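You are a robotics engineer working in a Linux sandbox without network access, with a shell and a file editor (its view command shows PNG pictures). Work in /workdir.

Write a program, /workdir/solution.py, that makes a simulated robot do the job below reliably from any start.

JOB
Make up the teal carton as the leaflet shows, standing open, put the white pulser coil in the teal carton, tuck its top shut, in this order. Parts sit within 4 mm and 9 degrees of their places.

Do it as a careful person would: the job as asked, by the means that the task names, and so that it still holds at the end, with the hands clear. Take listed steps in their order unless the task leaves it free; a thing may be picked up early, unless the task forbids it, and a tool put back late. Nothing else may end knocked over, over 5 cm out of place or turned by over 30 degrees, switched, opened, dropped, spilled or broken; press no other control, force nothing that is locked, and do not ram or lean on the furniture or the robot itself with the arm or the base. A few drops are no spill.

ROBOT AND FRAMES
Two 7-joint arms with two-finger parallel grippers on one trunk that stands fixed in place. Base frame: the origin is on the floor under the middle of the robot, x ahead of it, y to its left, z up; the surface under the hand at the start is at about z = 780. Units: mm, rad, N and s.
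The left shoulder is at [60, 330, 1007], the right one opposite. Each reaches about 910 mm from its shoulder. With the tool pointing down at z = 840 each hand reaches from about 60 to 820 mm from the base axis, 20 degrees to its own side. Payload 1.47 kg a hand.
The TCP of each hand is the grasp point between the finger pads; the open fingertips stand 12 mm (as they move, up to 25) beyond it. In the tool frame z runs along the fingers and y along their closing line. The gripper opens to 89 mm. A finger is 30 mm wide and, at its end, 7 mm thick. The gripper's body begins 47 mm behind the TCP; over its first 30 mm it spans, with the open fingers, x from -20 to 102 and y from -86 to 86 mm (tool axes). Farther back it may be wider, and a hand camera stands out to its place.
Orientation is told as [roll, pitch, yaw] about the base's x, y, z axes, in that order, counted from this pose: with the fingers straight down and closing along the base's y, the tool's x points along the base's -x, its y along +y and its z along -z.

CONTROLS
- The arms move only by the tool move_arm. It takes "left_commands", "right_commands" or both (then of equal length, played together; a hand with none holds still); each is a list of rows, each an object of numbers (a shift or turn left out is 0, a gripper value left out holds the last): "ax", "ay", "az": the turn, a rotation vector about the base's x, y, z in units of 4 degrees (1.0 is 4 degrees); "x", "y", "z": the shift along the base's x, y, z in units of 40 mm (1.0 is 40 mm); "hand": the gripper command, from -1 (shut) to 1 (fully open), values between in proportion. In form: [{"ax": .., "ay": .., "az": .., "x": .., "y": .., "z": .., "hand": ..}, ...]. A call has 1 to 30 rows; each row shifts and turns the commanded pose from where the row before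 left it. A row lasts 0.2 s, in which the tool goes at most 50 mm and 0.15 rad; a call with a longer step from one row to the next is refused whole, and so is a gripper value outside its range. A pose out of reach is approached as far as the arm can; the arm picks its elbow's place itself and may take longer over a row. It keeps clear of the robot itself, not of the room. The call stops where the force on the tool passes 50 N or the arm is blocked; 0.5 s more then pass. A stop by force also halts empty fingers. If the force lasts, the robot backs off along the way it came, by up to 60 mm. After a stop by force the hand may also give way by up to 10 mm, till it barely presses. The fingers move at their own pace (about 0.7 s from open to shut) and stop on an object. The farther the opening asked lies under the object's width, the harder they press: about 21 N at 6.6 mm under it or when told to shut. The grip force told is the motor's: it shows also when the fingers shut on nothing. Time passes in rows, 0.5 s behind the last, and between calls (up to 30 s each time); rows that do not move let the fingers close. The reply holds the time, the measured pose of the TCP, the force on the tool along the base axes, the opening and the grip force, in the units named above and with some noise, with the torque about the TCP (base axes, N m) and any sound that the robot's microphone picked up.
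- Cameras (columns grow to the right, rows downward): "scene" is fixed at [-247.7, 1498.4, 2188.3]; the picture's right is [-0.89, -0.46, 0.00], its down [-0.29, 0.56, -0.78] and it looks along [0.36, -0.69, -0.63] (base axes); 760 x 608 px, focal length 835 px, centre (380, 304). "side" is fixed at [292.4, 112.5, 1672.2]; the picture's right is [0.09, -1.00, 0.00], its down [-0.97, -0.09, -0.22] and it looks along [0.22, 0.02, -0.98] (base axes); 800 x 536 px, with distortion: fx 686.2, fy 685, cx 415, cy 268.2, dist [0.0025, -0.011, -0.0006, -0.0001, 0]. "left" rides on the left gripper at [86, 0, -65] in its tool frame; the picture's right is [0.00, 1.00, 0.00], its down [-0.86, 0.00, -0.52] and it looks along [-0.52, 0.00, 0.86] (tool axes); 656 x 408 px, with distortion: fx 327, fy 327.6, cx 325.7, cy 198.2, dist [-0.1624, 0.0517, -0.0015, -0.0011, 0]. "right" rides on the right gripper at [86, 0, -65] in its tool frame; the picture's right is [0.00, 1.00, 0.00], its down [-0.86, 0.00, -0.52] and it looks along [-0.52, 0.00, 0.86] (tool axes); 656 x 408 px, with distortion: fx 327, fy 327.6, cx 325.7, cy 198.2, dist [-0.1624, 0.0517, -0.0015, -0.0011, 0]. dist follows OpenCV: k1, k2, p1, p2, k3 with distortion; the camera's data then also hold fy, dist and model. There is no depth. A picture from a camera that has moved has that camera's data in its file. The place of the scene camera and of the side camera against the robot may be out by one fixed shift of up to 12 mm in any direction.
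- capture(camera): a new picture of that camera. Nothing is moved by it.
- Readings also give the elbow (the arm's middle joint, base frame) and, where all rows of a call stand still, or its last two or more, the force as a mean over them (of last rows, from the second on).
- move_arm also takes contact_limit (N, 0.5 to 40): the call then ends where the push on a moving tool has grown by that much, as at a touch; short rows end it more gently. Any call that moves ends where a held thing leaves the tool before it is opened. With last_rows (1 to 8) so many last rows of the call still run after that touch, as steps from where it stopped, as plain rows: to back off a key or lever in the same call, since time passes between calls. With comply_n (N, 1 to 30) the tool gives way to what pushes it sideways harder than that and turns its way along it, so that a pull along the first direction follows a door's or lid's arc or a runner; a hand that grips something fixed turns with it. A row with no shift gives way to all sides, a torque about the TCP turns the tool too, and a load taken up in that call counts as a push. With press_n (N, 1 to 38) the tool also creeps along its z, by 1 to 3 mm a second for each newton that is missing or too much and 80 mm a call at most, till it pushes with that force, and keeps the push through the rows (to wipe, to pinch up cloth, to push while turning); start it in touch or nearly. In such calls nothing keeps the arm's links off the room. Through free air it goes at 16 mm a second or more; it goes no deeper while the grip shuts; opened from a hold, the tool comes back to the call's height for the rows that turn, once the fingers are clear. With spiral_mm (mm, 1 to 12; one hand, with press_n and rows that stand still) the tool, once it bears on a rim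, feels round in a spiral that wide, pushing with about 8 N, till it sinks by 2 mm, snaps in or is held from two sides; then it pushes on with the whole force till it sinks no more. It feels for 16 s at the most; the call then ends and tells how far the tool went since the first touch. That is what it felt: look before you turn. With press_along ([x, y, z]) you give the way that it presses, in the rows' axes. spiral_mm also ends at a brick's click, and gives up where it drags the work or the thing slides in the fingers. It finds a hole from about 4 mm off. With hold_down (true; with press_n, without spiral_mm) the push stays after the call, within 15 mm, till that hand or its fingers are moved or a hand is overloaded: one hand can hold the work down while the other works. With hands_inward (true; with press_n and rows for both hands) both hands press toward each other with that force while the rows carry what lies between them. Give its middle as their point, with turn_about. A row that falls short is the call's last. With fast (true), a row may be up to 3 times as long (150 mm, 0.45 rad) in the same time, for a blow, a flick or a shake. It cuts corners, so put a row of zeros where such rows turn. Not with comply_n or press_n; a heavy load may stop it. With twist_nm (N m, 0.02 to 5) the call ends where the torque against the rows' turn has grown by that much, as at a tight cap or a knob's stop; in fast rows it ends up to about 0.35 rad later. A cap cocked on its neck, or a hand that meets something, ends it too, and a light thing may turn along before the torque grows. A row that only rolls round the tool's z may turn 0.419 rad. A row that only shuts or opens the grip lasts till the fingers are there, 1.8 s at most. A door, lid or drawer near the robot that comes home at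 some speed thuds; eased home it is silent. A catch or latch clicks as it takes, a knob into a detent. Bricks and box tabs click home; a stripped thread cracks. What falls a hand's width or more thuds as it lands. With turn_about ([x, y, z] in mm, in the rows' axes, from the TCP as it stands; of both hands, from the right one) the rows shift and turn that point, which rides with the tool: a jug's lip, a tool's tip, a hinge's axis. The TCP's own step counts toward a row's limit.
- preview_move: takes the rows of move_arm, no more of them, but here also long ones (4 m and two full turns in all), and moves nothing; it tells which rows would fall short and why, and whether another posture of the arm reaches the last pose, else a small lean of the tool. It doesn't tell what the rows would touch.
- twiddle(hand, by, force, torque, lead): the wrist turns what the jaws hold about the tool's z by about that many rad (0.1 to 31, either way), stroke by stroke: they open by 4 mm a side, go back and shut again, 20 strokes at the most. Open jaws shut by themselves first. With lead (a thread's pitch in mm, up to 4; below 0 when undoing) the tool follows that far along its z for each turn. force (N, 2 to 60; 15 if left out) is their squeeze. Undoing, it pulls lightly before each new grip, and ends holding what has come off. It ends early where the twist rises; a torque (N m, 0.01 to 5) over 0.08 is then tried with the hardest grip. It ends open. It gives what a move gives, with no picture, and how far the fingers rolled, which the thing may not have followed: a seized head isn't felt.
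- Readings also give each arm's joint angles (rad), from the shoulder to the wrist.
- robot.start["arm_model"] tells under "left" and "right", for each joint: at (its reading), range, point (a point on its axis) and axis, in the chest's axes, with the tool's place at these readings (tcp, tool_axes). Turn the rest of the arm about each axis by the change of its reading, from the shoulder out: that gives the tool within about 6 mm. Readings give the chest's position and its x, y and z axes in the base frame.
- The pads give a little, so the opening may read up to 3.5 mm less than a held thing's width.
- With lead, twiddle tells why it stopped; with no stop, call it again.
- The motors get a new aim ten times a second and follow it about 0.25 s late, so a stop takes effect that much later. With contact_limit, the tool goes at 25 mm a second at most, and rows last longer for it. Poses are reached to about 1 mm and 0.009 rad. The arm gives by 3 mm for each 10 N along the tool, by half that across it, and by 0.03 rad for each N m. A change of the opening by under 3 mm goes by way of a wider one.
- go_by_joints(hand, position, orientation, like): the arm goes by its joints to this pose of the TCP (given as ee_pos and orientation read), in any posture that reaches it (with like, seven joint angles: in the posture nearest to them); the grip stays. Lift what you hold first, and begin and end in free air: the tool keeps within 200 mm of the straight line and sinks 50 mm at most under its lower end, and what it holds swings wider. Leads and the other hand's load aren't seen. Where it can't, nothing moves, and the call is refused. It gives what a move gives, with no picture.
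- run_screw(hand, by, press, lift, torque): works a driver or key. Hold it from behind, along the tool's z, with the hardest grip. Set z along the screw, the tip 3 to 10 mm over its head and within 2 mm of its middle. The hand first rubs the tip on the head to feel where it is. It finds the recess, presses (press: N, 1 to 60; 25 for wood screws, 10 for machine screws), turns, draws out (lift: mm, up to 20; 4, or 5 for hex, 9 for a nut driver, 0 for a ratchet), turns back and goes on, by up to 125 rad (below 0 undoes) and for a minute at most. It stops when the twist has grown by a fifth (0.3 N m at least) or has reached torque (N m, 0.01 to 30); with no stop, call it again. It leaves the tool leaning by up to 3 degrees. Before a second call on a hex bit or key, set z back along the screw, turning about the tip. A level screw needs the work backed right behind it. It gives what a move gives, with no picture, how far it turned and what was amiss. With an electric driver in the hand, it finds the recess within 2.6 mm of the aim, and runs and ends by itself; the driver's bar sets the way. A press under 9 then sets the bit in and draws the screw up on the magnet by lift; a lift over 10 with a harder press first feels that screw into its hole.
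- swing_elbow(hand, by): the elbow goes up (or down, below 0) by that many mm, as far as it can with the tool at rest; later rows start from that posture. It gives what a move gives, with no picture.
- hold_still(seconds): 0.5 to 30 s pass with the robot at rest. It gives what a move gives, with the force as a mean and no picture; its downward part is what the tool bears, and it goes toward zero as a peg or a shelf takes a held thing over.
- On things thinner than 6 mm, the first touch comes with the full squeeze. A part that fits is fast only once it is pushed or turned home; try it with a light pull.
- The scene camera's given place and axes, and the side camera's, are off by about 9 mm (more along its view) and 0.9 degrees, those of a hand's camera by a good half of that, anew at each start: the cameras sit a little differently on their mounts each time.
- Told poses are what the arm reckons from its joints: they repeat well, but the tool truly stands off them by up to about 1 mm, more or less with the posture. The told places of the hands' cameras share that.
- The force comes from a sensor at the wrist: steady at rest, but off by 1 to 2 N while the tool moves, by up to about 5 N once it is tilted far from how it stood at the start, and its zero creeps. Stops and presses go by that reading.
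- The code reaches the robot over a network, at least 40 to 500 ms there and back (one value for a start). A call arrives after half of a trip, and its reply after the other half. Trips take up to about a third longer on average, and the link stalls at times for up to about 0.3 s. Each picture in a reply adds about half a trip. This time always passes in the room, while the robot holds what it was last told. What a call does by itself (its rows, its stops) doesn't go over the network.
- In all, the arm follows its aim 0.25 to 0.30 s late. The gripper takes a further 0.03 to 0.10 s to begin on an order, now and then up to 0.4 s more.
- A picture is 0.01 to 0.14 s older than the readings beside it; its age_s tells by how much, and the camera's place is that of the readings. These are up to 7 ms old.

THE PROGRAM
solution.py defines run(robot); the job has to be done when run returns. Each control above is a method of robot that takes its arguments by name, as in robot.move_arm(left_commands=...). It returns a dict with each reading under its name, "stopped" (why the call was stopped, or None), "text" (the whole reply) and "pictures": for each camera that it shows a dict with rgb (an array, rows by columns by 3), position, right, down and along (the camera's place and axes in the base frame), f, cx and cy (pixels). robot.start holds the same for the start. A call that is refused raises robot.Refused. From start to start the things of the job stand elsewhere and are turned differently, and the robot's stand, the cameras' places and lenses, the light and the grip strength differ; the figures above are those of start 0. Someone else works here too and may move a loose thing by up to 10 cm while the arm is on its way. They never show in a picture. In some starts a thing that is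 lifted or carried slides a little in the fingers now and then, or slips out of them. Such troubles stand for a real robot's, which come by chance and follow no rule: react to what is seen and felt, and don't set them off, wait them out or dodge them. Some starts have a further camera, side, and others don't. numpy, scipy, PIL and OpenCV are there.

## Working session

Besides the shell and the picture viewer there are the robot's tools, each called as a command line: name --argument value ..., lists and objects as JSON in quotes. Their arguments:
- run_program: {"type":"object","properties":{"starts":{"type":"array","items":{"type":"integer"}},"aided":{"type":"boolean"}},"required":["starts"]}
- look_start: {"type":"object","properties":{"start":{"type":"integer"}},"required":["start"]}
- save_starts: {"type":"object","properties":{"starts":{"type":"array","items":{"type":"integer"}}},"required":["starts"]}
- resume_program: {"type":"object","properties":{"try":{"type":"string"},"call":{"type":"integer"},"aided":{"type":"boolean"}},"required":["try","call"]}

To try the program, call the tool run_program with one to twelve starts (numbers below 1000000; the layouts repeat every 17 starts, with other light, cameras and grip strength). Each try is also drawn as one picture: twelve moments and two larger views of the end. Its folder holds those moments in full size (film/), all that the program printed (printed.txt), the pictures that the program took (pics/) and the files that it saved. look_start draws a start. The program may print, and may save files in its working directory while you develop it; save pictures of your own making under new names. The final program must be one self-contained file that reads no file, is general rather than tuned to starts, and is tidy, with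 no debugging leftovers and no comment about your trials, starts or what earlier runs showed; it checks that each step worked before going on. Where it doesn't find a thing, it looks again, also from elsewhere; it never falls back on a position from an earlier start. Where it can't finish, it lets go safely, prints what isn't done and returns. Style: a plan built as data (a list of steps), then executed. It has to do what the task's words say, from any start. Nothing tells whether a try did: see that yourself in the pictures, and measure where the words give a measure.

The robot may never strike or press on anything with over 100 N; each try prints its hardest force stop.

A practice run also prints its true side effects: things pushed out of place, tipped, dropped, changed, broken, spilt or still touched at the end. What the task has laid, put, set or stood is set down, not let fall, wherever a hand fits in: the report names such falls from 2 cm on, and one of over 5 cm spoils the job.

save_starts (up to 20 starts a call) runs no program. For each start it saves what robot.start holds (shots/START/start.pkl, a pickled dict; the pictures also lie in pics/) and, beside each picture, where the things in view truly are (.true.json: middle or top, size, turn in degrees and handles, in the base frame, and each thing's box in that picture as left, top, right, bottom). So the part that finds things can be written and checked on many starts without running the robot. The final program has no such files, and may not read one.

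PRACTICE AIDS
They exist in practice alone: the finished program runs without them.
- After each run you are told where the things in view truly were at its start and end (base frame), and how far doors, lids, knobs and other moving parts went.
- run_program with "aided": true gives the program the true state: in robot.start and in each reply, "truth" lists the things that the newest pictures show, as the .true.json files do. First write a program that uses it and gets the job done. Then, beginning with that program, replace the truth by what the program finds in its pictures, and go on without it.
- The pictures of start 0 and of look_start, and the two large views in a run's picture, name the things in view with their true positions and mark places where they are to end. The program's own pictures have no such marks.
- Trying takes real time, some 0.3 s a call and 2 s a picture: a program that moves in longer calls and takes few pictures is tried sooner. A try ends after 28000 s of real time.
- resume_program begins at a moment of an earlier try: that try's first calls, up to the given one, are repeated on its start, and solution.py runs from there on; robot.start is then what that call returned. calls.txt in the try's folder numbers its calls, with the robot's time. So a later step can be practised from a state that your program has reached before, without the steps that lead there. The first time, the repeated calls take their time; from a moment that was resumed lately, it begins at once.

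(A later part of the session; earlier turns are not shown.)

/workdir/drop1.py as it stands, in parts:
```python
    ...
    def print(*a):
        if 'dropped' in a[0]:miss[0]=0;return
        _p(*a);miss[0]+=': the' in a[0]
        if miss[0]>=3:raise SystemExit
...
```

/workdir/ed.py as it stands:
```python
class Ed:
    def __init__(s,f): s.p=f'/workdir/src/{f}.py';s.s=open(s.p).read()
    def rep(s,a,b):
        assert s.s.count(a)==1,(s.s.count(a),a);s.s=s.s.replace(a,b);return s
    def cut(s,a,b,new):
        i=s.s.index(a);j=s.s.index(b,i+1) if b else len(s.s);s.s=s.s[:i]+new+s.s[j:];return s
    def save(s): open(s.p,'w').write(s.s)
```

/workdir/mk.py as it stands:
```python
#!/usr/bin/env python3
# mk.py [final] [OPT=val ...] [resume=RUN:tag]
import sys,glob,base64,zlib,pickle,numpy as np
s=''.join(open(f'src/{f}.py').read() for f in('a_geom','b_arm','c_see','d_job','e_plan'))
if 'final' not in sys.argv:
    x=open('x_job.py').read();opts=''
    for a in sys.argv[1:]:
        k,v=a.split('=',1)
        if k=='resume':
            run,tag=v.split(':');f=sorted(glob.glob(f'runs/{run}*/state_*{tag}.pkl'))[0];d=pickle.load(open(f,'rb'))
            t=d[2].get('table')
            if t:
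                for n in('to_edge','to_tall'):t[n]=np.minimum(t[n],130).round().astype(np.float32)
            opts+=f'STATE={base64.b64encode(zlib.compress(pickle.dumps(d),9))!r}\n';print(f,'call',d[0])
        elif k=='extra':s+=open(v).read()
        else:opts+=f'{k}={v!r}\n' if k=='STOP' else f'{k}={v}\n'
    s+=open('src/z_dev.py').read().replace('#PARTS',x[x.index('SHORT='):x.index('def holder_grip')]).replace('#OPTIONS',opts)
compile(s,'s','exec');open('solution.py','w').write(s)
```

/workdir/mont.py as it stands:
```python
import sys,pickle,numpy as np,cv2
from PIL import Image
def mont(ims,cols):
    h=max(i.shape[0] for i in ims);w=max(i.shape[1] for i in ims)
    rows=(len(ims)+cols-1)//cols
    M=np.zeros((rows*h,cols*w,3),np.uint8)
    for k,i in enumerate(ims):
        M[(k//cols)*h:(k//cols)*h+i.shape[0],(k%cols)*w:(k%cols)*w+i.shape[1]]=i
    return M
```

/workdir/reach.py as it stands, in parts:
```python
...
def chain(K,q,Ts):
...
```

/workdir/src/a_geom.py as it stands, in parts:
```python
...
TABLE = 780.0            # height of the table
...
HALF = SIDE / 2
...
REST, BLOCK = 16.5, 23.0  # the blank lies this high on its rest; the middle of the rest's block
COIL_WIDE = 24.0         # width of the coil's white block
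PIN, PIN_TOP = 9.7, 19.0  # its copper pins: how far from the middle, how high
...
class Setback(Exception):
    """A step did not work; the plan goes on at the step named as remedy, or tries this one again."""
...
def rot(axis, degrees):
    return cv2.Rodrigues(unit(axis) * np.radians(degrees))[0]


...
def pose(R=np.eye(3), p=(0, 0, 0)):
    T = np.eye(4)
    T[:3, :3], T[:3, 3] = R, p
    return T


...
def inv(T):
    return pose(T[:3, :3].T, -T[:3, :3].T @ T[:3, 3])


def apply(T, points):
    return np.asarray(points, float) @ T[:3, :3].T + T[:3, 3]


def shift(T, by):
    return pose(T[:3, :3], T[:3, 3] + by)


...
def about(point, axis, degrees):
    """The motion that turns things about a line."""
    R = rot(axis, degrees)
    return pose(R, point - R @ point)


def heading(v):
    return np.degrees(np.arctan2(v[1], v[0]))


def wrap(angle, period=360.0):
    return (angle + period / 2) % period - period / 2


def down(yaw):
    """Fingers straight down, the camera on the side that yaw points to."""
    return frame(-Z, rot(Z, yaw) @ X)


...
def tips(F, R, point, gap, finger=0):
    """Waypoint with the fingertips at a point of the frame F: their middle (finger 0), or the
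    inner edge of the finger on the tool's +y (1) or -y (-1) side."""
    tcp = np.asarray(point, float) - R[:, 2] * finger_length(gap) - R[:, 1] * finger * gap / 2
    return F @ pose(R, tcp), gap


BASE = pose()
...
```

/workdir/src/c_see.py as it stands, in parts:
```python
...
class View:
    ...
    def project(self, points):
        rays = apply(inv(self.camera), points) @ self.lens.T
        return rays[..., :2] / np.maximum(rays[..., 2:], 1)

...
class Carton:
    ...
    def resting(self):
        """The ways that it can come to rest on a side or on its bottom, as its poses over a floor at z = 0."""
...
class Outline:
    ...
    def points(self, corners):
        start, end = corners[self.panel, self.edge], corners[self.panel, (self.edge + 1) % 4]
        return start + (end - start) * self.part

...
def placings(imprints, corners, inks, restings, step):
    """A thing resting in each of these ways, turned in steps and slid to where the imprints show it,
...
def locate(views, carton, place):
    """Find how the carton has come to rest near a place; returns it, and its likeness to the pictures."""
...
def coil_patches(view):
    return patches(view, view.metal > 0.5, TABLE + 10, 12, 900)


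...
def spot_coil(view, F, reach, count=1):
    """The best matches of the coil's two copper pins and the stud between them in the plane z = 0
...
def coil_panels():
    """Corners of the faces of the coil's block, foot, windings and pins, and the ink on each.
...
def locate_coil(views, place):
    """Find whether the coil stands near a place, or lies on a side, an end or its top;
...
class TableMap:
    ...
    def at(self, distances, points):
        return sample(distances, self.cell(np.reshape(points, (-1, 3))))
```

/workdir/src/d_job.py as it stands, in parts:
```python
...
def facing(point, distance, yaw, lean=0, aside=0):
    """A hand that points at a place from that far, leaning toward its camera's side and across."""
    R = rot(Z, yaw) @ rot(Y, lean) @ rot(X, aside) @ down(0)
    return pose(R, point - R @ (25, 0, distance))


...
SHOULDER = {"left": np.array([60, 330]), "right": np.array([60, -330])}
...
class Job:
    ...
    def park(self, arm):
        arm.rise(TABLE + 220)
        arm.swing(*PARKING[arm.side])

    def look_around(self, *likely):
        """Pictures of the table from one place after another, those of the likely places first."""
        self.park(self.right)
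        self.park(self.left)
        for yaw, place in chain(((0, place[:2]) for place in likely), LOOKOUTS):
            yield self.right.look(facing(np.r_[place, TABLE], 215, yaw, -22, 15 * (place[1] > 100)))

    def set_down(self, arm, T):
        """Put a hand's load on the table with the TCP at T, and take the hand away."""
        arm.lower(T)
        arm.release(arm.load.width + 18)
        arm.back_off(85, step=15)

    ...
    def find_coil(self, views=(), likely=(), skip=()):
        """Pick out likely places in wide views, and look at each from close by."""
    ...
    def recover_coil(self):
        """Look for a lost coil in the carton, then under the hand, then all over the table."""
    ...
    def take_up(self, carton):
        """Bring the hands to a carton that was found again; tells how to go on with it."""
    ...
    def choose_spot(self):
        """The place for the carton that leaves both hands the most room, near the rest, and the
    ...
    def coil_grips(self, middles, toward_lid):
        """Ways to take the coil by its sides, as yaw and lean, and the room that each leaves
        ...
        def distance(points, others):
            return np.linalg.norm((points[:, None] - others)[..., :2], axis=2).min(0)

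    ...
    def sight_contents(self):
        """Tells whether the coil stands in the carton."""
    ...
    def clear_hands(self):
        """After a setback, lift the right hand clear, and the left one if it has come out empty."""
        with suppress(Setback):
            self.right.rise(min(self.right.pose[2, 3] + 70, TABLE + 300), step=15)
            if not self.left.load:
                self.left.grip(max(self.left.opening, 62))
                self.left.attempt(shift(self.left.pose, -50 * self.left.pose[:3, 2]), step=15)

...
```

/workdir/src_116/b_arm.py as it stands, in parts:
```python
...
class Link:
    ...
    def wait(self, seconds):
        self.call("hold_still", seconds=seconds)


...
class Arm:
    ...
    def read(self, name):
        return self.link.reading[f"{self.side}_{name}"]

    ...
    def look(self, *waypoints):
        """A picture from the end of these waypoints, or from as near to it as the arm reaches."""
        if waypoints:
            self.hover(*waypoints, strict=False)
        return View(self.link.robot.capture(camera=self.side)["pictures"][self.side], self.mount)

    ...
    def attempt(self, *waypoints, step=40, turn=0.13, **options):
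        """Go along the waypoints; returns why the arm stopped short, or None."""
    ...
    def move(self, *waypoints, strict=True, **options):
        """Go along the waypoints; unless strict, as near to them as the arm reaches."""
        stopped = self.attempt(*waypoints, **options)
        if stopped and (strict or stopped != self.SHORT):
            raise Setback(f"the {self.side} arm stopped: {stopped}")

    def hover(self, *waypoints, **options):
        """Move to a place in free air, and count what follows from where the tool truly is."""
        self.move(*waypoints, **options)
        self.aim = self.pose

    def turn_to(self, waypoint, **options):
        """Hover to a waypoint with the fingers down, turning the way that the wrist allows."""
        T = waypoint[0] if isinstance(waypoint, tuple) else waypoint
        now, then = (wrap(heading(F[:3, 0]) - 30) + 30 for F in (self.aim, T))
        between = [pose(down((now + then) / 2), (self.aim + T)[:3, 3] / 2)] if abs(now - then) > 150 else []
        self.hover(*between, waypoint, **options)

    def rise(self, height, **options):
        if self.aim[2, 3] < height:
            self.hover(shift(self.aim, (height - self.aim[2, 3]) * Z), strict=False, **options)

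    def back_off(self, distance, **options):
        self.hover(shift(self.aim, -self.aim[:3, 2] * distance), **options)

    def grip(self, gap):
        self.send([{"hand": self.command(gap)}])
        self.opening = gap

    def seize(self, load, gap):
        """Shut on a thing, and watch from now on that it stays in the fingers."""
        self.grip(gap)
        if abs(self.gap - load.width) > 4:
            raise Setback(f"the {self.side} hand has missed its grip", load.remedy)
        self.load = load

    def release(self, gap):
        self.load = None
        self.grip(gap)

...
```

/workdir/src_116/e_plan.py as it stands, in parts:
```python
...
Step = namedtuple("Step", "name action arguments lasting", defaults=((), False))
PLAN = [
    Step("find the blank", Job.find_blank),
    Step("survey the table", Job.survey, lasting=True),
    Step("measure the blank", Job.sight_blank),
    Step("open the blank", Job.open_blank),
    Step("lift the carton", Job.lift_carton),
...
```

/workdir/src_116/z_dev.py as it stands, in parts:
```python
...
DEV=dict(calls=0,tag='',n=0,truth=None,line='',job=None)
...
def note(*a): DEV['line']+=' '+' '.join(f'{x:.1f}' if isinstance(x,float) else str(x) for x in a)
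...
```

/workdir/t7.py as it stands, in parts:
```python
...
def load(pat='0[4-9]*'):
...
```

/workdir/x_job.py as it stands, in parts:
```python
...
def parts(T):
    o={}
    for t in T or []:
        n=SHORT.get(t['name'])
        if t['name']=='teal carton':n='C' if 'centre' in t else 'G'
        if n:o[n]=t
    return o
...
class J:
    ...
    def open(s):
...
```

```bash
cd /workdir; python3 - <<'E'
from ed import Ed
e=Ed('c_see')
e.cut('''        around = cv2.medianBlur''','''    def project(''','''        around = cv2.medianBlur(np.uint8(self.tint.clip(-0.3, 0.1) * 400 + 128), 81) / np.float32(400) - 0.32
        return np.clip((around - self.tint - 0.08) / 0.07, 0, 1) * (self.tint < -0.02) * self.valid

''')
e.rep('''def placings(imprints, corners, inks, restings, step):
    """A thing resting in each of these ways, turned in steps and slid to where the imprints show it,
    as pairs of a likeness and a pose."""''','''def placings(imprints, corners, inks, restings, step, highest):
    """A thing resting in each of these ways, turned in steps and moved to where the imprints show it,
    on the table or up to that height over it, as pairs of a likeness and a pose."""''')
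e.rep("np.clip(by[2], 0, REST)","np.clip(by[2], 0, highest)").rep("shape.resting(), 15)]","shape.resting(), 15, REST)]").rep("restings, 8), key","restings, 8, 0), key")
e.save()
e=Ed('d_job')
e.cut('''    def recover_coil(self):''','''    def take_up(''','''    def recover_coil(self):
        """Look for a lost coil in the carton, then under the hand, then all over the table."""
        self.coil = pose(p=[*self.right.aim[:2, 3], TABLE + PIN_TOP])
        self.right.rise(TABLE + 150)
        if self.sight_contents():
            return "centre the coil"
        try:
            self.find_coil(likely=[self.coil[:3, 3]], skip=[self.carton.K[:3, 3]])
        except Setback as setback:
            raise Setback("the coil is not seen standing", "stand the coil up") from setback
        return "pick up the coil"

    def close_ups(self, last, spot, lean):
        """The places that spot picks out round the last known one, the nearest first,
        each with views from three sides."""
        def look_from_three_sides(place):
            toward, views = heading(place[:2] - SHOULDER["right"]), []
            for turn, leaning in ((-130, lean), (0, 5), (120, lean)):
                self.right.turn_to(facing(place, 180, toward + turn, leaning), strict=False)
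                views.append(self.right.look())
            return views

        self.park(self.right)
        self.park(self.left)
        nearby, seen = look_from_three_sides(last), []
        for view in chain(nearby, self.look_around()):
            for place in sorted(spot(view), key=lambda place: np.linalg.norm(place - last)):
                off = np.linalg.norm(place - last)
                if off > 350 or self.table.at(self.table.to_tall, place)[0] < 3:
                    continue
                if all(np.linalg.norm(place - other) > 30 for other in seen):
                    seen.append(place)
                    yield place, nearby if off < 40 else look_from_three_sides(place)

    def find_fallen_coil(self):
        """The pose of a coil that may lie any way up."""
        def on_table(view):
            return [place for place in coil_patches(view) if self.table.at(self.table.to_edge, place)[0] > 10]

        for place, views in self.close_ups(np.r_[self.coil[:2, 3], TABLE + 10], on_table, 22):
            score, C = locate_coil(views, place)
            if score > 0.3:
                return C
        raise Setback("the coil is not in sight", "find the coil")

    def find_carton(self):
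        """Find a carton that was dropped or moved, and see how it has come to rest."""
        last = self.left.aim if self.carton.K[2, 3] > TABLE + 60 else self.carton.K
        for place, views in self.close_ups(np.r_[last[:2, 3], TABLE + HALF], carton_patches, 32):
            carton, score = locate(views, self.carton, place)
            if score > 0.4:
                return self.take_up(carton)
        raise Setback("the carton is not in sight")

''')
e.cut('''    def pick_coil(self):''','''        floor = self.coil[:3, 3] - PIN_TOP * Z
        arm.turn_to''','''    def way_to_coil(self, room):
        """The best turn of the hand for the coil, and its lean; the carton has to leave it that much room."""
        ways, rooms = self.coil_grips(self.carton.K[None, :3, 3], -self.carton.K[:3, 0])
        if rooms.max() < room:
            self.choose_spot()
            if np.linalg.norm((self.standing - self.carton.K)[:3, 3]) > 15:
                raise Setback("the coil lies too near the carton", "restand the carton")
        yaw, lean = ways[rooms.argmax()]
        return rot(Z, yaw) @ rot(Y, lean) @ down(0), lean

    def stand_coil(self):
        for _ in range(4):
            C = self.find_fallen_coil()
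            if C[2, 2] > 0.9:
                self.coil = shift(C, PIN_TOP * Z)
                return "pick up the coil"
            self.tip_coil(C)
        raise Setback("the coil does not get onto its foot")

    def tip_coil(self, C):
        """With one pad, roll a fallen coil over an edge: toward its foot, or from its top onto a side."""
        arm = self.right
        way = -C[:3, 2] if C[2, 2] > -0.8 else C[:3, 1] * np.sign(C[:3, 1] @ (C - self.carton.K)[:3, 3])
        F = pose(rot(Z, heading(way)), [*apply(C, 9 * Z)[:2], TABLE])
        corners = apply(inv(F) @ C, coil_panels()[0].reshape(-1, 3)) * (1, 0, 1)
        pivot, edge = (corners[np.argmax(corners @ out)] for out in (X - 2 * Z, Z - X))
        self.coil = F @ pose(rot(Z, 90), (17, 0, PIN_TOP))
        R = F[:3, :3].T @ self.way_to_coil(12)[0]
        turns = np.linspace(0, heading((edge - pivot)[::2]) - 82, 6)
        path = [edge + (-8, 0, 70), edge + (-8, 0, -6), *(apply(about(pivot, Y, turn), edge) - 5 * Z for turn in turns)]
        path = [tips(F, R, point, 40, -np.sign(R[0, 1])) for point in path]
        arm.turn_to(path[0])
        arm.attempt(*path[1:], step=5, contact_limit=4)
        arm.back_off(60, step=10)

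    def pick_coil(self):
        if self.packed:
            return "centre the coil"
        arm = self.right
        arm.hover(shift(arm.aim, 25 * Z))
        R, lean = self.way_to_coil(0)
''')
e.save()
Ed('e_plan').rep('''    Step("find the coil", Job.recover_coil),
''','''    Step("find the coil", Job.recover_coil),
    Step("stand the coil up", Job.stand_coil),
''').save()
E
cat > probe14.py <<'E'

def hook():
    def ct():
        c=parts(DEV['truth'] or []).get('coil');return c and (c['centre'],c['yaw'],c['tilt'],c.get('foot_top_z'))
    _lc=locate_coil
    def lc(views,place):
        s,C=_lc(views,place);note(f'\n  @{DEV["calls"]} lc',place[:2].round(),f'{s:.2f} up{np.degrees(np.arccos(C[2,2])):.0f}',apply(C,10*Z).round(),round(heading(C[:3,0])),'true',ct());return s,C
    globals()['locate_coil']=lc
    def loop(job):
        arm=job.right;home=job.coil[:3,3].copy();job.carton=replace(job.carton,K=shift(job.standing,(300,300,0)))
        job.choose_spot=lambda:None;job.spot=shift(job.spot,(300,300,0))
        for lean,aside,h in DROPS:
            try:
                for k in range(3):
                    try:job.pick_coil();break
                    except Setback as e:
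                        note('\n pick:',e);job.clear_hands()
                        if e.remedy:job.find_coil(likely=[job.coil[:3,3]])
                toward=heading(home[:2]-SHOULDER['right'])
                arm.turn_to(pose(down(toward),home+90*Z))
                arm.hover(pose(rot(Z,toward)@rot(Y,lean)@rot(X,aside)@down(0),home+h*Z),strict=False)
                arm.release(50);job.link.wait(1);arm.back_off(60);arm.rise(TABLE+160);arm.turn_to(pose(down(toward),home+160*Z))
                job.coil=pose(p=home)
                note(f'\ndrop {lean},{aside},{h}: upright score',round(float(spot_coil(arm.look(facing(home,160,toward,-18)),pose(p=home),42)[0][0]),2).__str__())
                job.stand_coil()
            except Setback as e:note('\n !',e);break
    PLAN[2:]=[Step('loop',loop)]
E
./mk.py extra=probe14.py "DROPS=[(-70,0,22),(0,55,50),(-75,0,60)]"; grep -n "def parts" -A12 x_job.py | head -30
```

```text
4:def parts(T):
5-    o={}
6-    for t in T or []:
7-        n=SHORT.get(t['name'])
8-        if t['name']=='teal carton':n='C' if 'centre' in t else 'G'
9-        if n:o[n]=t
10-    return o
11-def true_pose(p):
12-    S=np.radians(p['S']['now'] if 'S' in p else 90);s,c=22*np.sin(S),22*np.cos(S)
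13-    KP={'BL':(s,-22.5,c),'TL':(-s,22.5,-c),'BD1':(0,-21.55,22),'BD2':(0,-21.55,-22),'TD1':(0,21.55,22),'TD2':(0,21.55,-22)}
14-    n=[k for k in KP if k in p]
15-    if len(n)<3:return None
16-    A=np.array([KP[k] for k in n],float);B=np.array([p[k]['pivot'] for k in n],float)
```

run_program --starts '[8,11]' --aided true

```text
start 8: the program ran to its end; ended at 184 s after 84 calls; force stops 0; side effects: none; picture: runs/122_start8/film.png
truly, at the start (base frame, mm): white pulser coil middle [598.0, -93.0, 790.0], turned -67.0 degrees; teal carton top [558.0, -6.0, 819.0], turned 156.0 degrees; back box flap middle [565.0, -344.0, 915.0], turned to -18.0 degrees (shut 90.0, open -18.0); left box flap middle [456.0, -430.0, 912.0], turned to -18.0 degrees (shut 90.0, open -18.0); sealed carton middle [495.0, -383.0, 850.0], turned 0.0 degrees; sealed carton middle [542.0, -383.0, 850.0], turned 0.0 degrees; top lid middle [544.0, 72.0, 802.0], turned to 0.0 degrees (shut 90.0, open 0.0); top tuck middle [555.0, 97.0, 802.0], turned to 0.0 degrees (shut 90.0, open 0.0); carton panel middle [526.0, 31.0, 802.0], turned to 6.0 degrees (shut 0.0, open 90.0); side panel middle [526.0, 31.0, 799.0], turned to 6.0 degrees (shut 0.0, open 90.0); sealed carton middle [495.0, -430.0, 850.0], turned 0.0 degrees; bottom label-side dust flap middle [512.0, 2.0, 799.0], turned to -0.0 degrees (shut 90.0, open 0.0); sealed carton middle [588.0, -383.0, 850.0], turned 0.0 degrees; sealed carton middle [542.0, -430.0, 850.0], turned 0.0 degrees; top far-side dust flap middle [578.0, 43.0, 800.0], turned to 0.0 degrees (shut 90.0, open 0.0); carton panel middle [566.0, 13.0, 800.0], turned to 6.0 degrees (shut 0.0, open 90.0)
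truly, at the end (base frame, mm): teal carton middle [566.0, 13.0, 796.0], turned 156.0 degrees; white pulser coil middle [590.0, -105.0, 790.0], turned -148.0 degrees; teal carton top [558.0, -6.0, 819.0], turned 156.0 degrees; bottom tuck middle [537.0, -53.0, 796.0], turned to -0.0 degrees (shut 90.0, open 0.0); carton leaflet middle [747.0, -65.0, 913.0], turned -88.0 degrees; bottom lid middle [548.0, -28.0, 796.0], turned to -0.0 degrees (shut 90.0, open 0.0); bottom far-side dust flap middle [554.0, -17.0, 799.0], turned to 0.0 degrees (shut 90.0, open 0.0); carton panel middle [566.0, 13.0, 800.0], turned to 6.0 degrees (shut 0.0, open 90.0); bottom label-side dust flap middle [512.0, 2.0, 799.0], turned to -0.0 degrees (shut 90.0, open 0.0); blank rest middle [549.0, 21.0, 789.0], turned -114.0 degrees; top far-side dust flap middle [578.0, 43.0, 800.0], turned to 0.0 degrees (shut 90.0, open 0.0); carton panel middle [526.0, 31.0, 802.0], turned to 6.0 degrees (shut 0.0, open 90.0); back box flap middle [565.0, -344.0, 915.0], turned to -18.0 degrees (shut 90.0, open -18.0); top label-side dust flap middle [540.0, 60.0, 798.0], turned to -0.0 degrees (shut 90.0, open 0.0); top lid middle [544.0, 72.0, 802.0], turned to 0.0 degrees (shut 90.0, open 0.0); sealed carton middle [588.0, -383.0, 850.0], turned 0.0 degrees
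truly, parts that move: back box flap turns from 90 (shut) to -18 (open) degrees: -18 at the start, -18 to -18 on the way, -18 at the end; left box flap turns from 90 (shut) to -18 (open) degrees: -18 at the start, -18 to -18 on the way, -18 at the end; top lid turns from 90 (shut) to 0 (open) degrees: 0 at the start, 0 to 0 on the way, 0 at the end; top tuck turns from 90 (shut) to 0 (open) degrees: 0 at the start, 0 to 0 on the way, 0 at the end; carton panel turns from 0 (shut) to 90 (open) degrees: 6 at the start, 6 to 6 on the way, 6 at the end; side panel turns from 0 (shut) to 90 (open) degrees: 6 at the start, 6 to 6 on the way, 6 at the end; bottom label-side dust flap turns from 90 (shut) to 0 (open) degrees: -0 at the start, -0 to -0 on the way, -0 at the end; top far-side dust flap turns from 90 (shut) to 0 (open) degrees: 0 at the start, 0 to 0 on the way, 0 at the end
1 survey: spot [479. 122.] 14 mount [-2.2 -5.4  0.2]
19 loop: 
drop -70,0,22: upright score 0.02 
  @45 lc [586. -93.] 0.85 up170 [ 587. -100.  790.] 24 true ([586.0, -99.0, 790.0], -156.0, 180, [780.0, 800.0]) 
  @57 lc [589. -98.] 0.85 up170 [ 590. -105.  790.] 32 true ([589.0, -103.0, 790.0], -150.0, 180, [780.0, 800.0]) 
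  @69 lc [589. -99.] 0.85 up170 [ 590. -105.  790.] 32 true ([589.0, -104.0, 790.0], -148.0, 180, [780.0, 800.0]) 
  @81 lc [589. -99.] 0.85 up170 [ 591. -105.  790.] 32 true ([589.0, -104.0, 790.0], -148.0, 180, [780.0, 800.0]) 
 ! the coil does not get onto its foot
The coil is in the carton, and the carton is shut.
calls 84 t 184

start 11: the program ran to its end; ended at 152 s after 72 calls; force stops 0; side effects: none; picture: runs/122_start11/film.png
truly, at the start (base frame, mm): white pulser coil middle [555.0, 56.0, 790.0], turned -36.0 degrees; teal carton top [545.0, 194.0, 819.0], turned 148.0 degrees; back box flap middle [565.0, -194.0, 915.0], turned to -18.0 degrees (shut 90.0, open -18.0); top tuck middle [556.0, 296.0, 802.0], turned to 0.0 degrees (shut 90.0, open 0.0); sealed carton middle [495.0, -233.0, 850.0], turned 0.0 degrees; left box flap middle [456.0, -280.0, 912.0], turned to -18.0 degrees (shut 90.0, open -18.0); sealed carton middle [542.0, -233.0, 850.0], turned 0.0 degrees; top lid middle [542.0, 273.0, 802.0], turned to 0.0 degrees (shut 90.0, open 0.0); sealed carton middle [588.0, -233.0, 850.0], turned 0.0 degrees; carton leaflet middle [738.0, 54.0, 913.0], turned -88.0 degrees; bottom tuck middle [518.0, 150.0, 796.0], turned to -0.0 degrees (shut 90.0, open 0.0); carton panel middle [519.0, 235.0, 802.0], turned to 6.0 degrees (shut 0.0, open 90.0); side panel middle [518.0, 235.0, 799.0], turned to 6.0 degrees (shut 0.0, open 90.0); sealed carton middle [635.0, -233.0, 850.0], turned 0.0 degrees; sealed carton middle [495.0, -280.0, 850.0], turned 0.0 degrees; bottom lid middle [532.0, 174.0, 796.0], turned to -0.0 degrees (shut 90.0, open 0.0)
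truly, at the end (base frame, mm): white pulser coil middle [606.0, 102.0, 794.0], turned -136.0 degrees; teal carton top [545.0, 194.0, 819.0], turned 148.0 degrees; carton leaflet middle [738.0, 54.0, 913.0], turned -88.0 degrees; bottom far-side dust flap middle [540.0, 184.0, 799.0], turned to 0.0 degrees (shut 90.0, open 0.0); bottom lid middle [532.0, 174.0, 796.0], turned to -0.0 degrees (shut 90.0, open 0.0); bottom tuck middle [518.0, 150.0, 796.0], turned to -0.0 degrees (shut 90.0, open 0.0); carton panel middle [556.0, 212.0, 800.0], turned to 6.0 degrees (shut 0.0, open 90.0); top far-side dust flap middle [572.0, 240.0, 800.0], turned to 0.0 degrees (shut 90.0, open 0.0); blank rest middle [540.0, 222.0, 789.0], turned -122.0 degrees; bottom label-side dust flap middle [500.0, 208.0, 799.0], turned to -0.0 degrees (shut 90.0, open 0.0); carton panel middle [519.0, 235.0, 802.0], turned to 6.0 degrees (shut 0.0, open 90.0); top lid middle [542.0, 273.0, 802.0], turned to 0.0 degrees (shut 90.0, open 0.0); top tuck middle [556.0, 296.0, 802.0], turned to 0.0 degrees (shut 90.0, open 0.0); back box flap middle [565.0, -194.0, 915.0], turned to -18.0 degrees (shut 90.0, open -18.0); sealed carton middle [588.0, -233.0, 850.0], turned 0.0 degrees; sealed carton middle [542.0, -233.0, 850.0], turned 0.0 degrees
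truly, parts that move: back box flap turns from 90 (shut) to -18 (open) degrees: -18 at the start, -18 to -18 on the way, -18 at the end; top tuck turns from 90 (shut) to 0 (open) degrees: 0 at the start, 0 to 0 on the way, 0 at the end; left box flap turns from 90 (shut) to -18 (open) degrees: -18 at the start, -18 to -18 on the way, -18 at the end; top lid turns from 90 (shut) to 0 (open) degrees: 0 at the start, 0 to 0 on the way, 0 at the end; bottom tuck turns from 90 (shut) to 0 (open) degrees: -0 at the start, -0 to -0 on the way, -0 at the end; carton panel turns from 0 (shut) to 90 (open) degrees: 6 at the start, 6 to 6 on the way, 6 at the end; side panel turns from 0 (shut) to 90 (open) degrees: 6 at the start, 6 to 6 on the way, 6 at the end; bottom lid turns from 90 (shut) to 0 (open) degrees: -0 at the start, -0 to -0 on the way, -0 at the end
1 survey: spot [473. 104.] 23 mount [-3.3  2.5  2. ]
19 loop: M0.79@29 M0.79@30 M0.84@32 M0.78@33 
drop -70,0,22: upright score 0.09 
  @45 lc [563.  71.] 0.55 up113 [563.  61. 794.] 44 true ([564.0, 62.0, 794.0], -137.0, 113, [773.0, 816.0]) 
  @57 lc [577.  86.] 0.54 up113 [578.  75. 794.] 44 true ([578.0, 76.0, 794.0], -136.0, 113, [773.0, 816.0]) short [ 607.  104. 1000.] -46 [ -0.  -2. -50.] [ 0.6  1.1  0.1  0.4 -0.1  1.6  1.5] 
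  @69 lc [589.  96.] 0.55 up113 [590.  87. 794.] 44 true ([591.0, 88.0, 794.0], -136.0, 113, [773.0, 816.0]) short [621. 116. 897.] 134 [ -2.  -1. -21.] [ 0.6  1.2  0.2  0.4 -0.2  1.5 -1.6] 
 ! the right arm stopped: it fell short
The coil is in the carton, and the carton is shut.
calls 72 t 152
```

```bash
cd /workdir; python3 - <<'E'
import pickle
d=pickle.load(open('shots/0/start.pkl','rb'))
m=d['arm_model']['right']
print([j['range'] for j in (m['joints'] if isinstance(m,dict) and 'joints' in m else m)])
E
python3 - <<'E'
import sys;sys.path.insert(0,'/workdir')
from ed import Ed
Ed('c_see').rep("rot(X, 170))]","rot(X, 180))]").save()
Ed('b_arm').rep('''        if abs(self.gap - load.width) > 4:
''','''        if abs(self.gap - load.width) > 4:
            self.grip(load.width + 22)
''').save()
e=Ed('d_job')
e.cut('''    def coil_grips(''','''        floor = self.coil[:3, 3] - PIN_TOP * Z
        arm.turn_to''','''    def room(self, T, carton=None):
        """How much room a hand that is down at T has beside the tall things and the standing carton,
        or beside a carton at each of several places, given with the way to its lid."""
        middles, toward_lid = carton or (self.carton.K[None, :3, 3], -self.carton.K[:3, 0])
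        fingers = apply(T, [(0, y, 0) for y in (-38, -15, 15, 38)])
        body = apply(T, [(102, 0, -62), (60, 0, -62), (0, 60, -62), (0, -60, -62)])
        room = np.minimum(distance(fingers, middles) - 50,
                          distance(np.r_[fingers, body], middles + 45 * toward_lid) - 44)
        return np.minimum(room, min(2 * self.table.at(self.table.to_tall, body).min() - 16, 20))

    def coil_grips(self, carton=None):
        """Ways to take the standing coil by its sides, as yaw and lean, and the room that each has."""
        first = wrap(heading(self.coil[:3, 0]) + 30, 180) - 30
        ways = [(yaw, lean) for lean in (0, -12) for yaw in (first, first + 180) if yaw < 175]
        return ways, np.array([self.room(pose(rot(Z, yaw) @ rot(Y, lean) @ down(0), self.coil[:3, 3]), carton)
                               + 0.4 * lean - 0.01 * abs(yaw + 70) for yaw, lean in ways])

    def make_room(self):
        self.choose_spot()
        if np.linalg.norm((self.standing - self.carton.K)[:3, 3]) > 15:
            raise Setback("the coil lies too near the carton", "restand the carton")

    def free_place(self, near):
        """A frame on the table with room for the coil, and for a hand that leans back from it toward the robot."""
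        table, others = self.table, np.r_[apply(self.rest, REST_POINTS), apply(self.carton.K, [0 * X, -45 * X])]

        def merit(F):
            hand = apply(F, [(0, -40, 0), (0, 40, 0), (-75, -75, 0), (-75, 0, 0), (-75, 75, 0), (-140, 0, 0)])
            rooms = (distance(hand, others).min() - 45, table.at(table.to_tall, hand).min() - 40,
                     table.at(table.to_edge, F[:3, 3])[0] - 50, 630 - np.linalg.norm(F[:2, 3] - SHOULDER["right"]))
            return min(*rooms, 15) - 0.04 * np.linalg.norm(F[:3, 3] - near)

        return max((pose(rot(Z, heading(place[:2] - SHOULDER["right"]) + turn), place)
                    for place in PLACES[::7] for turn in (-25, 0, 25)), key=merit)

    def stand_coil(self):
        for _ in range(4):
            C = self.find_fallen_coil()
            self.coil = pose(rot(Z, heading(C[:3, 0])), [*apply(C, 9 * Z)[:2], TABLE + PIN_TOP])
            if C[2, 2] > 0.9:
                return "pick up the coil"
            self.turn_coil(C)
        raise Setback("the coil does not get onto its foot")

    def turn_coil(self, C):
        """Take a fallen coil, tilt it and set it down: from a side or an end it tips onto its foot,
        from its top onto an end."""
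        arm, on_side, on_top = self.right, abs(C[2, 1]) > 0.7, C[2, 2] < -0.8
        yaw = wrap(heading(C[:3, 0]), 180) if on_top else wrap(heading(C[:3, 2]) - 30) + 30
        point = apply(C, (19 if on_side else 9) * Z)   # the fingers keep off the ends of the foot
        T = tips(BASE, down(np.clip(yaw, -135, 195)), point, COIL_WIDE)[0]
        if self.room(T)[0] < 0:
            self.make_room()
        arm.turn_to((shift(T, 90 * Z), 44))
        arm.move(shift(T, 30 * Z), T, step=12, contact_limit=4)
        arm.seize(COIL, 14)
        self.coil_grip = T, 0
        F = self.free_place(point)
        tilted = tips(F, rot(Y, -62) @ down(0), (0, 0, 0), COIL_WIDE)[0]
        height = TABLE - apply(tilted @ inv(T) @ C, coil_panels()[0])[..., 2].min()
        arm.hover(shift(T, 80 * Z))
        arm.turn_to(tips(F, down(0), 90 * Z, COIL_WIDE)[0])
        arm.hover(shift(tilted, 80 * Z))
        self.set_down(arm, shift(tilted, height * Z))
        self.coil = shift(F, PIN_TOP * Z)

    def pick_coil(self):
        if self.packed:
            return "centre the coil"
        arm = self.right
        arm.hover(shift(arm.aim, 25 * Z))
        ways, rooms = self.coil_grips()
        if rooms.max() < 0:
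            self.make_room()
        yaw, lean = ways[rooms.argmax()]
        R = rot(Z, yaw) @ rot(Y, lean) @ down(0)
''')
e.rep('''        places = np.array([(x, y, TABLE) for x in range(455, 720, 6) for y in range(-250, 250, 6)])
        rest = apply(self.rest, [(x, y, 0) for x in (-40, 0, 45) for y in (-22, 22)])
''','''        places, rest = PLACES, apply(self.rest, REST_POINTS)
''')
e.rep("self.coil_grips(places, R @ X)[1]","self.coil_grips((places, R @ X))[1]")
e.rep('''CARTON, COIL = Load''','''PLACES = np.array([(x, y, TABLE) for x in range(455, 720, 6) for y in range(-250, 250, 6)])
REST_POINTS = [(x, y, 0) for x in (-40, 0, 45) for y in (-22, 22)]
CARTON, COIL = Load''')
e.rep("for place in PLACES[::7] for","for place in PLACES[::5] for")
e.save()
Ed('a_geom').rep('''def heading(v):''','''def distance(points, others):
    """How far each of the others is from the nearest of the points, seen from above."""
    return np.linalg.norm((points[:, None] - others)[..., :2], axis=2).min(0)


def heading(v):''').save()
E
cd /workdir; python3 - <<'E'
s=open('probe14.py').read()
s=s.replace("job.carton=replace(job.carton,K=shift(job.standing,(300,300,0)))","job.carton=replace(job.carton,K=job.standing)").replace("job.choose_spot=lambda:None;job.spot=shift(job.spot,(300,300,0))","job.choose_spot=lambda:None")
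s=s.replace("    def loop(job):","    _fp=Job.free_place\n    def fp(job,near):\n        F=_fp(job,near);note('->',F[:2,3],round(heading(F[:3,0])));return F\n    Job.free_place=fp\n    def loop(job):")
open('probe14.py','w').write(s)
E
./mk.py extra=probe14.py "DROPS=[(-70,0,22),(0,55,50),(-75,0,60)]"
```

```text
Traceback (most recent call last):
  File "<stdin>", line 4, in <module>
TypeError: string indices must be integers, not 'str'
```

```bash
cd /workdir; python3 - <<'E'
import pickle
d=pickle.load(open('shots/0/start.pkl','rb'))
print(str(d['arm_model']['right'])[:1200])
E
grep -c "turn_coil" solution.py
```

```text
{'at': [0.53809, 0.01885, 0.06545, 1.81776, -0.00105, 1.30481, -2.53788], 'range': [[-3.05433, 3.05433], [-2.02458, 2.05949], [-3.05433, 3.05433], [-0.05236, 3.15905], [-3.05433, 3.05433], [-1.65806, 3.10669], [-3.05433, 3.05433]], 'point': [[60.0, -330.0, 0.0], [60.0, -330.0, 0.0], [64.8, -327.2, 292.9], [108.0, -297.4, 292.0], [396.8, -98.2, 276.8], [396.8, -98.2, 276.8], [459.4, -55.1, 179.8]], 'axis': [[0.0, 0.0, 1.0], [-0.5125, 0.8587, 0.0], [0.0163, 0.0097, 0.9998], [-0.5675, 0.8233, 0.0012], [0.7943, 0.5479, -0.2627], [-0.5678, 0.8232, 0.0002], [0.0001, 0.0003, -1.0]], 'slides': [False, False, False, False, False, False, False], 'tcp': [459.4, -55.0, 30.0], 'tool_axes': [[-1.0, 0.0, -0.0001], [0.0, 1.0, 0.0003], [0.0001, 0.0003, -1.0]]}
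2
```

run_program --starts '[8,11]' --aided true

```text
start 8: the program ran to its end; ended at 241 s after 129 calls; force stops 0; side effects: none; picture: runs/123_start8/film.png
truly, at the start (base frame, mm): white pulser coil middle [598.0, -93.0, 790.0], turned -67.0 degrees; teal carton top [558.0, -6.0, 819.0], turned 156.0 degrees; back box flap middle [565.0, -344.0, 915.0], turned to -18.0 degrees (shut 90.0, open -18.0); left box flap middle [456.0, -430.0, 912.0], turned to -18.0 degrees (shut 90.0, open -18.0); sealed carton middle [495.0, -383.0, 850.0], turned 0.0 degrees; sealed carton middle [542.0, -383.0, 850.0], turned 0.0 degrees; top lid middle [544.0, 72.0, 802.0], turned to 0.0 degrees (shut 90.0, open 0.0); top tuck middle [555.0, 97.0, 802.0], turned to 0.0 degrees (shut 90.0, open 0.0); carton panel middle [526.0, 31.0, 802.0], turned to 6.0 degrees (shut 0.0, open 90.0); side panel middle [526.0, 31.0, 799.0], turned to 6.0 degrees (shut 0.0, open 90.0); sealed carton middle [495.0, -430.0, 850.0], turned 0.0 degrees; bottom label-side dust flap middle [512.0, 2.0, 799.0], turned to -0.0 degrees (shut 90.0, open 0.0); sealed carton middle [588.0, -383.0, 850.0], turned 0.0 degrees; sealed carton middle [542.0, -430.0, 850.0], turned 0.0 degrees; top far-side dust flap middle [578.0, 43.0, 800.0], turned to 0.0 degrees (shut 90.0, open 0.0); carton panel middle [566.0, 13.0, 800.0], turned to 6.0 degrees (shut 0.0, open 90.0)
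truly, at the end (base frame, mm): white pulser coil middle [639.0, -79.0, 800.0], turned -151.0 degrees; teal carton top [558.0, -6.0, 819.0], turned 156.0 degrees; bottom tuck middle [537.0, -53.0, 796.0], turned to -0.0 degrees (shut 90.0, open 0.0); bottom lid middle [548.0, -28.0, 796.0], turned to -0.0 degrees (shut 90.0, open 0.0); bottom far-side dust flap middle [554.0, -17.0, 799.0], turned to 0.0 degrees (shut 90.0, open 0.0); carton leaflet middle [761.0, -67.0, 913.0], turned -88.0 degrees; carton panel middle [566.0, 13.0, 800.0], turned to 6.0 degrees (shut 0.0, open 90.0); blank rest middle [549.0, 21.0, 789.0], turned -114.0 degrees; bottom label-side dust flap middle [512.0, 2.0, 799.0], turned to -0.0 degrees (shut 90.0, open 0.0); top far-side dust flap middle [578.0, 43.0, 800.0], turned to 0.0 degrees (shut 90.0, open 0.0); carton panel middle [526.0, 31.0, 802.0], turned to 6.0 degrees (shut 0.0, open 90.0); top lid middle [544.0, 72.0, 802.0], turned to 0.0 degrees (shut 90.0, open 0.0); top tuck middle [555.0, 97.0, 802.0], turned to 0.0 degrees (shut 90.0, open 0.0); back box flap middle [565.0, -344.0, 915.0], turned to -18.0 degrees (shut 90.0, open -18.0); sealed carton middle [635.0, -383.0, 850.0], turned 0.0 degrees; sealed carton middle [588.0, -383.0, 850.0], turned 0.0 degrees
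truly, parts that move: back box flap turns from 90 (shut) to -18 (open) degrees: -18 at the start, -18 to -18 on the way, -18 at the end; left box flap turns from 90 (shut) to -18 (open) degrees: -18 at the start, -18 to -18 on the way, -18 at the end; top lid turns from 90 (shut) to 0 (open) degrees: 0 at the start, 0 to 0 on the way, 0 at the end; top tuck turns from 90 (shut) to 0 (open) degrees: 0 at the start, 0 to 0 on the way, 0 at the end; carton panel turns from 0 (shut) to 90 (open) degrees: 6 at the start, 6 to 6 on the way, 6 at the end; side panel turns from 0 (shut) to 90 (open) degrees: 6 at the start, 6 to 6 on the way, 6 at the end; bottom label-side dust flap turns from 90 (shut) to 0 (open) degrees: -0 at the start, -0 to -0 on the way, -0 at the end; top far-side dust flap turns from 90 (shut) to 0 (open) degrees: 0 at the start, 0 to 0 on the way, 0 at the end
1 survey: spot [479. 122.] 14 mount [-2.2 -5.6  0.2]
19 loop: 
 pick: the coil has been moved 
drop -70,0,22: upright score 0.02 
  @59 lc [590. -92.] 0.89 up180 [591. -98. 790.] 24 true ([591.0, -97.0, 790.0], -156.0, 180, [780.0, 800.0]) -> [ 575. -100.] 49 <stopped in row 11 (right hand): the force on the tool change> 
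  @79 lc [ 571. -103.] 0.71 up113 [ 574. -103.  794.] -132 true ([574.0, -103.0, 794.0], -132.0, 113, [773.0, 816.0]) -> [ 575. -100.] 49 <stopped in row 10 (right hand): the force on the tool change> 
  @99 lc [578. -92.] 0.62 up0 [ 570. -105.  790.] 48 true ([570.0, -105.0, 790.0], 48.0, 0, [780.0, 800.0]) M0.57@109 M0.58@110 
drop 0,55,50: upright score 0.05 
  @125 lc [ 598. -108.] 0.57 up90 [ 609. -104.  792.] 40 true ([609.0, -104.0, 792.0], 39.0, 90, [780.0, 804.0]) -> [ 581. -124.] 22 
 ! the right hand has lost its load
The coil is in the carton, and the carton is shut.
calls 129 t 241

start 11: the program ran to its end; ended at 108 s after 52 calls; force stops 0; side effects: white coil is still touched; picture: runs/123_start11/film.png
truly, at the start (base frame, mm): white pulser coil middle [555.0, 56.0, 790.0], turned -36.0 degrees; teal carton top [545.0, 194.0, 819.0], turned 148.0 degrees; back box flap middle [565.0, -194.0, 915.0], turned to -18.0 degrees (shut 90.0, open -18.0); top tuck middle [556.0, 296.0, 802.0], turned to 0.0 degrees (shut 90.0, open 0.0); sealed carton middle [495.0, -233.0, 850.0], turned 0.0 degrees; left box flap middle [456.0, -280.0, 912.0], turned to -18.0 degrees (shut 90.0, open -18.0); sealed carton middle [542.0, -233.0, 850.0], turned 0.0 degrees; top lid middle [542.0, 273.0, 802.0], turned to 0.0 degrees (shut 90.0, open 0.0); sealed carton middle [588.0, -233.0, 850.0], turned 0.0 degrees; carton leaflet middle [738.0, 54.0, 913.0], turned -88.0 degrees; bottom tuck middle [518.0, 150.0, 796.0], turned to -0.0 degrees (shut 90.0, open 0.0); carton panel middle [519.0, 235.0, 802.0], turned to 6.0 degrees (shut 0.0, open 90.0); side panel middle [518.0, 235.0, 799.0], turned to 6.0 degrees (shut 0.0, open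 90.0); sealed carton middle [635.0, -233.0, 850.0], turned 0.0 degrees; sealed carton middle [495.0, -280.0, 850.0], turned 0.0 degrees; bottom lid middle [532.0, 174.0, 796.0], turned to -0.0 degrees (shut 90.0, open 0.0)
truly, at the end (base frame, mm): white pulser coil middle [557.0, 34.0, 862.0], turned -121.0 degrees; teal carton top [545.0, 194.0, 819.0], turned 148.0 degrees; bottom tuck middle [518.0, 150.0, 796.0], turned to -0.0 degrees (shut 90.0, open 0.0); bottom lid middle [532.0, 174.0, 796.0], turned to -0.0 degrees (shut 90.0, open 0.0); bottom far-side dust flap middle [540.0, 184.0, 799.0], turned to 0.0 degrees (shut 90.0, open 0.0); carton leaflet middle [738.0, 54.0, 913.0], turned -88.0 degrees; carton panel middle [556.0, 212.0, 800.0], turned to 6.0 degrees (shut 0.0, open 90.0); bottom label-side dust flap middle [500.0, 208.0, 799.0], turned to -0.0 degrees (shut 90.0, open 0.0); back box flap middle [565.0, -195.0, 915.0], turned to -18.0 degrees (shut 90.0, open -18.0); blank rest middle [540.0, 222.0, 789.0], turned -122.0 degrees; carton panel middle [519.0, 235.0, 802.0], turned to 6.0 degrees (shut 0.0, open 90.0); side panel middle [518.0, 235.0, 799.0], turned to 6.0 degrees (shut 0.0, open 90.0); top far-side dust flap middle [572.0, 240.0, 800.0], turned to 0.0 degrees (shut 90.0, open 0.0); sealed carton middle [542.0, -234.0, 850.0], turned 0.0 degrees; sealed carton middle [588.0, -234.0, 850.0], turned 0.0 degrees; sealed carton middle [495.0, -234.0, 850.0], turned 0.0 degrees
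truly, parts that move: back box flap turns from 90 (shut) to -18 (open) degrees: -18 at the start, -18 to -18 on the way, -18 at the end; top tuck turns from 90 (shut) to 0 (open) degrees: 0 at the start, 0 to 0 on the way, 0 at the end; left box flap turns from 90 (shut) to -18 (open) degrees: -18 at the start, -18 to -18 on the way, -18 at the end; top lid turns from 90 (shut) to 0 (open) degrees: 0 at the start, 0 to 0 on the way, 0 at the end; bottom tuck turns from 90 (shut) to 0 (open) degrees: -0 at the start, -0 to -0 on the way, -0 at the end; carton panel turns from 0 (shut) to 90 (open) degrees: 6 at the start, 6 to 6 on the way, 6 at the end; side panel turns from 0 (shut) to 90 (open) degrees: 6 at the start, 6 to 6 on the way, 6 at the end; bottom lid turns from 90 (shut) to 0 (open) degrees: -0 at the start, -0 to -0 on the way, -0 at the end
1 survey: spot [473. 104.] 23 mount [-3.3  2.3  2.3]
19 loop: M0.80@29 M0.80@30 M0.79@32 M0.78@33 
drop -70,0,22: upright score 0.09 
  @45 lc [564.  72.] 0.54 up113 [565.  61. 794.] 36 true ([565.0, 62.0, 794.0], -142.0, 113, [773.0, 816.0]) -> [557.  32.] 61 <stopped in row 9 (right hand): the arm was blocked (forearm > M0.40@52 
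 ! the right arm stopped: stopped in row 9 (right hand): the arm was blocked (forearm on something outside); the commanded pose is now the measured one
The coil is in the carton, and the carton is shut.
calls 52 t 108
```

```bash
cd /workdir; python3 - <<'E'
from vt import *
last=None
for f in sorted(glob.glob('runs/123_start8/d_*.pkl')):
    d=pickle.load(open(f,'rb'))
    for t in d['truth']:
        if t['name']=='carton leaflet' and t['centre']!=last:print(f[-22:],t);last=t['centre']
L=pickle.load(open('runs/123_start8/log.pkl','rb'))
for c,tag,n,k,o in L:
    if n=='move_arm' and (c>100 or np.linalg.norm(o['right_contact_force'])>3):print(c,len(k['right_commands']),np.array(o['right_ee_pos']),np.degrees(o['right_orientation']).round(),np.array(o['right_contact_force']),o['right_finger_gap'],o['right_grip_force'],(o['stopped'] or '')[:50])
E
```

```text
art8/d_0004_survey.pkl {'name': 'carton leaflet', 'centre': [747.0, -65.0, 913.0], 'size': [420.0, 193.0, 265.0], 'yaw': -88.0, 'tilt': 0, 'foot_top_z': [780.0, 1045.0]}
start8/d_0116_loop.pkl {'name': 'carton leaflet', 'centre': [761.0, -67.0, 913.0], 'size': [420.0, 193.0, 265.0], 'yaw': -88.0, 'tilt': 0, 'foot_top_z': [780.0, 1045.0]}
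101 14 [ 569.8 -106.2  914.2] [   0.   -0. -132.] [ 0.  -0.3  0.2] 40.0 0.2 
102 6 [ 569.5 -105.5  853.9] [  -0.    0. -132.] [ 0.  -0.2  0. ] 40.0 0.1 
104 4 [ 569.4 -105.2  813.5] [  -0.    0. -132.] [-0.2 -0.1  0.2] 40.0 0.0 
106 1 [ 569.4 -105.3  813.8] [  -0.    0. -132.] [-0.2  0.1  0.1] 24.0 24.3 
107 3 [ 569.2 -106.6  897.5] [  -0.    0. -132.] [-0.3 -0.1 -0.5] 24.0 24.5 
108 4 [598.7 -92.5 889. ] [   0.    0. -156.] [-0.1 -0.4 -0.6] 24.0 24.7 
109 8 [598.7 -92.3 852.1] [ -55.    1. -156.] [-3.1  0.2  3. ] 24.0 24.7 
110 1 [598.8 -92.3 852.2] [ -55.    1. -156.] [-3.1 -0.1  3.3] 50.0 0.1 
112 2 [ 618.2 -138.3  884.3] [ -55.   -0. -156.] [-0.5  0.1 -0.3] 50.0 0.0 
113 2 [ 618.5 -138.   939.7] [ -55.   -0. -156.] [-0.5  0.1 -0.3] 50.0 0.0 
114 8 [599.5 -93.4 959.6] [   0.    0. -156.] [0.  0.2 0.2] 50.0 0.1 
115 3 [ 531.8 -122.6  943.6] [  -0.   18. -156.] [ 0.1 -0.2  0. ] 50.0 0.1 
117 2 [ 531.2 -122.6 1000. ] [  -0.   18. -156.] [-0.3 -0.1  0.3] 50.0 0.0 
120 15 [ 587.4 -134.7  965.8] [  0. -22.  74.] [-0.7 -0.2 -0.3] 50.0 0.0 
122 18 [591.2 -97.1 971.9] [   0.   -5. -156.] [-0.1 -0.2  0.4] 50.0 0.0 
124 17 [563.8 -66.5 966.6] [  0. -22. -36.] [0. 0. 0.] 50.0 0.0 
126 28 [ 614.8 -111.3  908.3] [ -0.   0. 130.] [-0.2  0.2  0.2] 44.9 0.0 
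127 9 [ 614.7 -111.4  816.1] [  0.   0. 130.] [-0.1  0.1  0. ] 44.9 0.0 
128 1 [ 614.5 -111.1  816.6] [  0.   0. 130.] [-0.1  0.2  0.1] 23.1 23.6 
129 2 [ 615.1 -110.9  897.4] [  0.   0. 130.] [0.1 0.1 0.5] 13.6 0.1 
```

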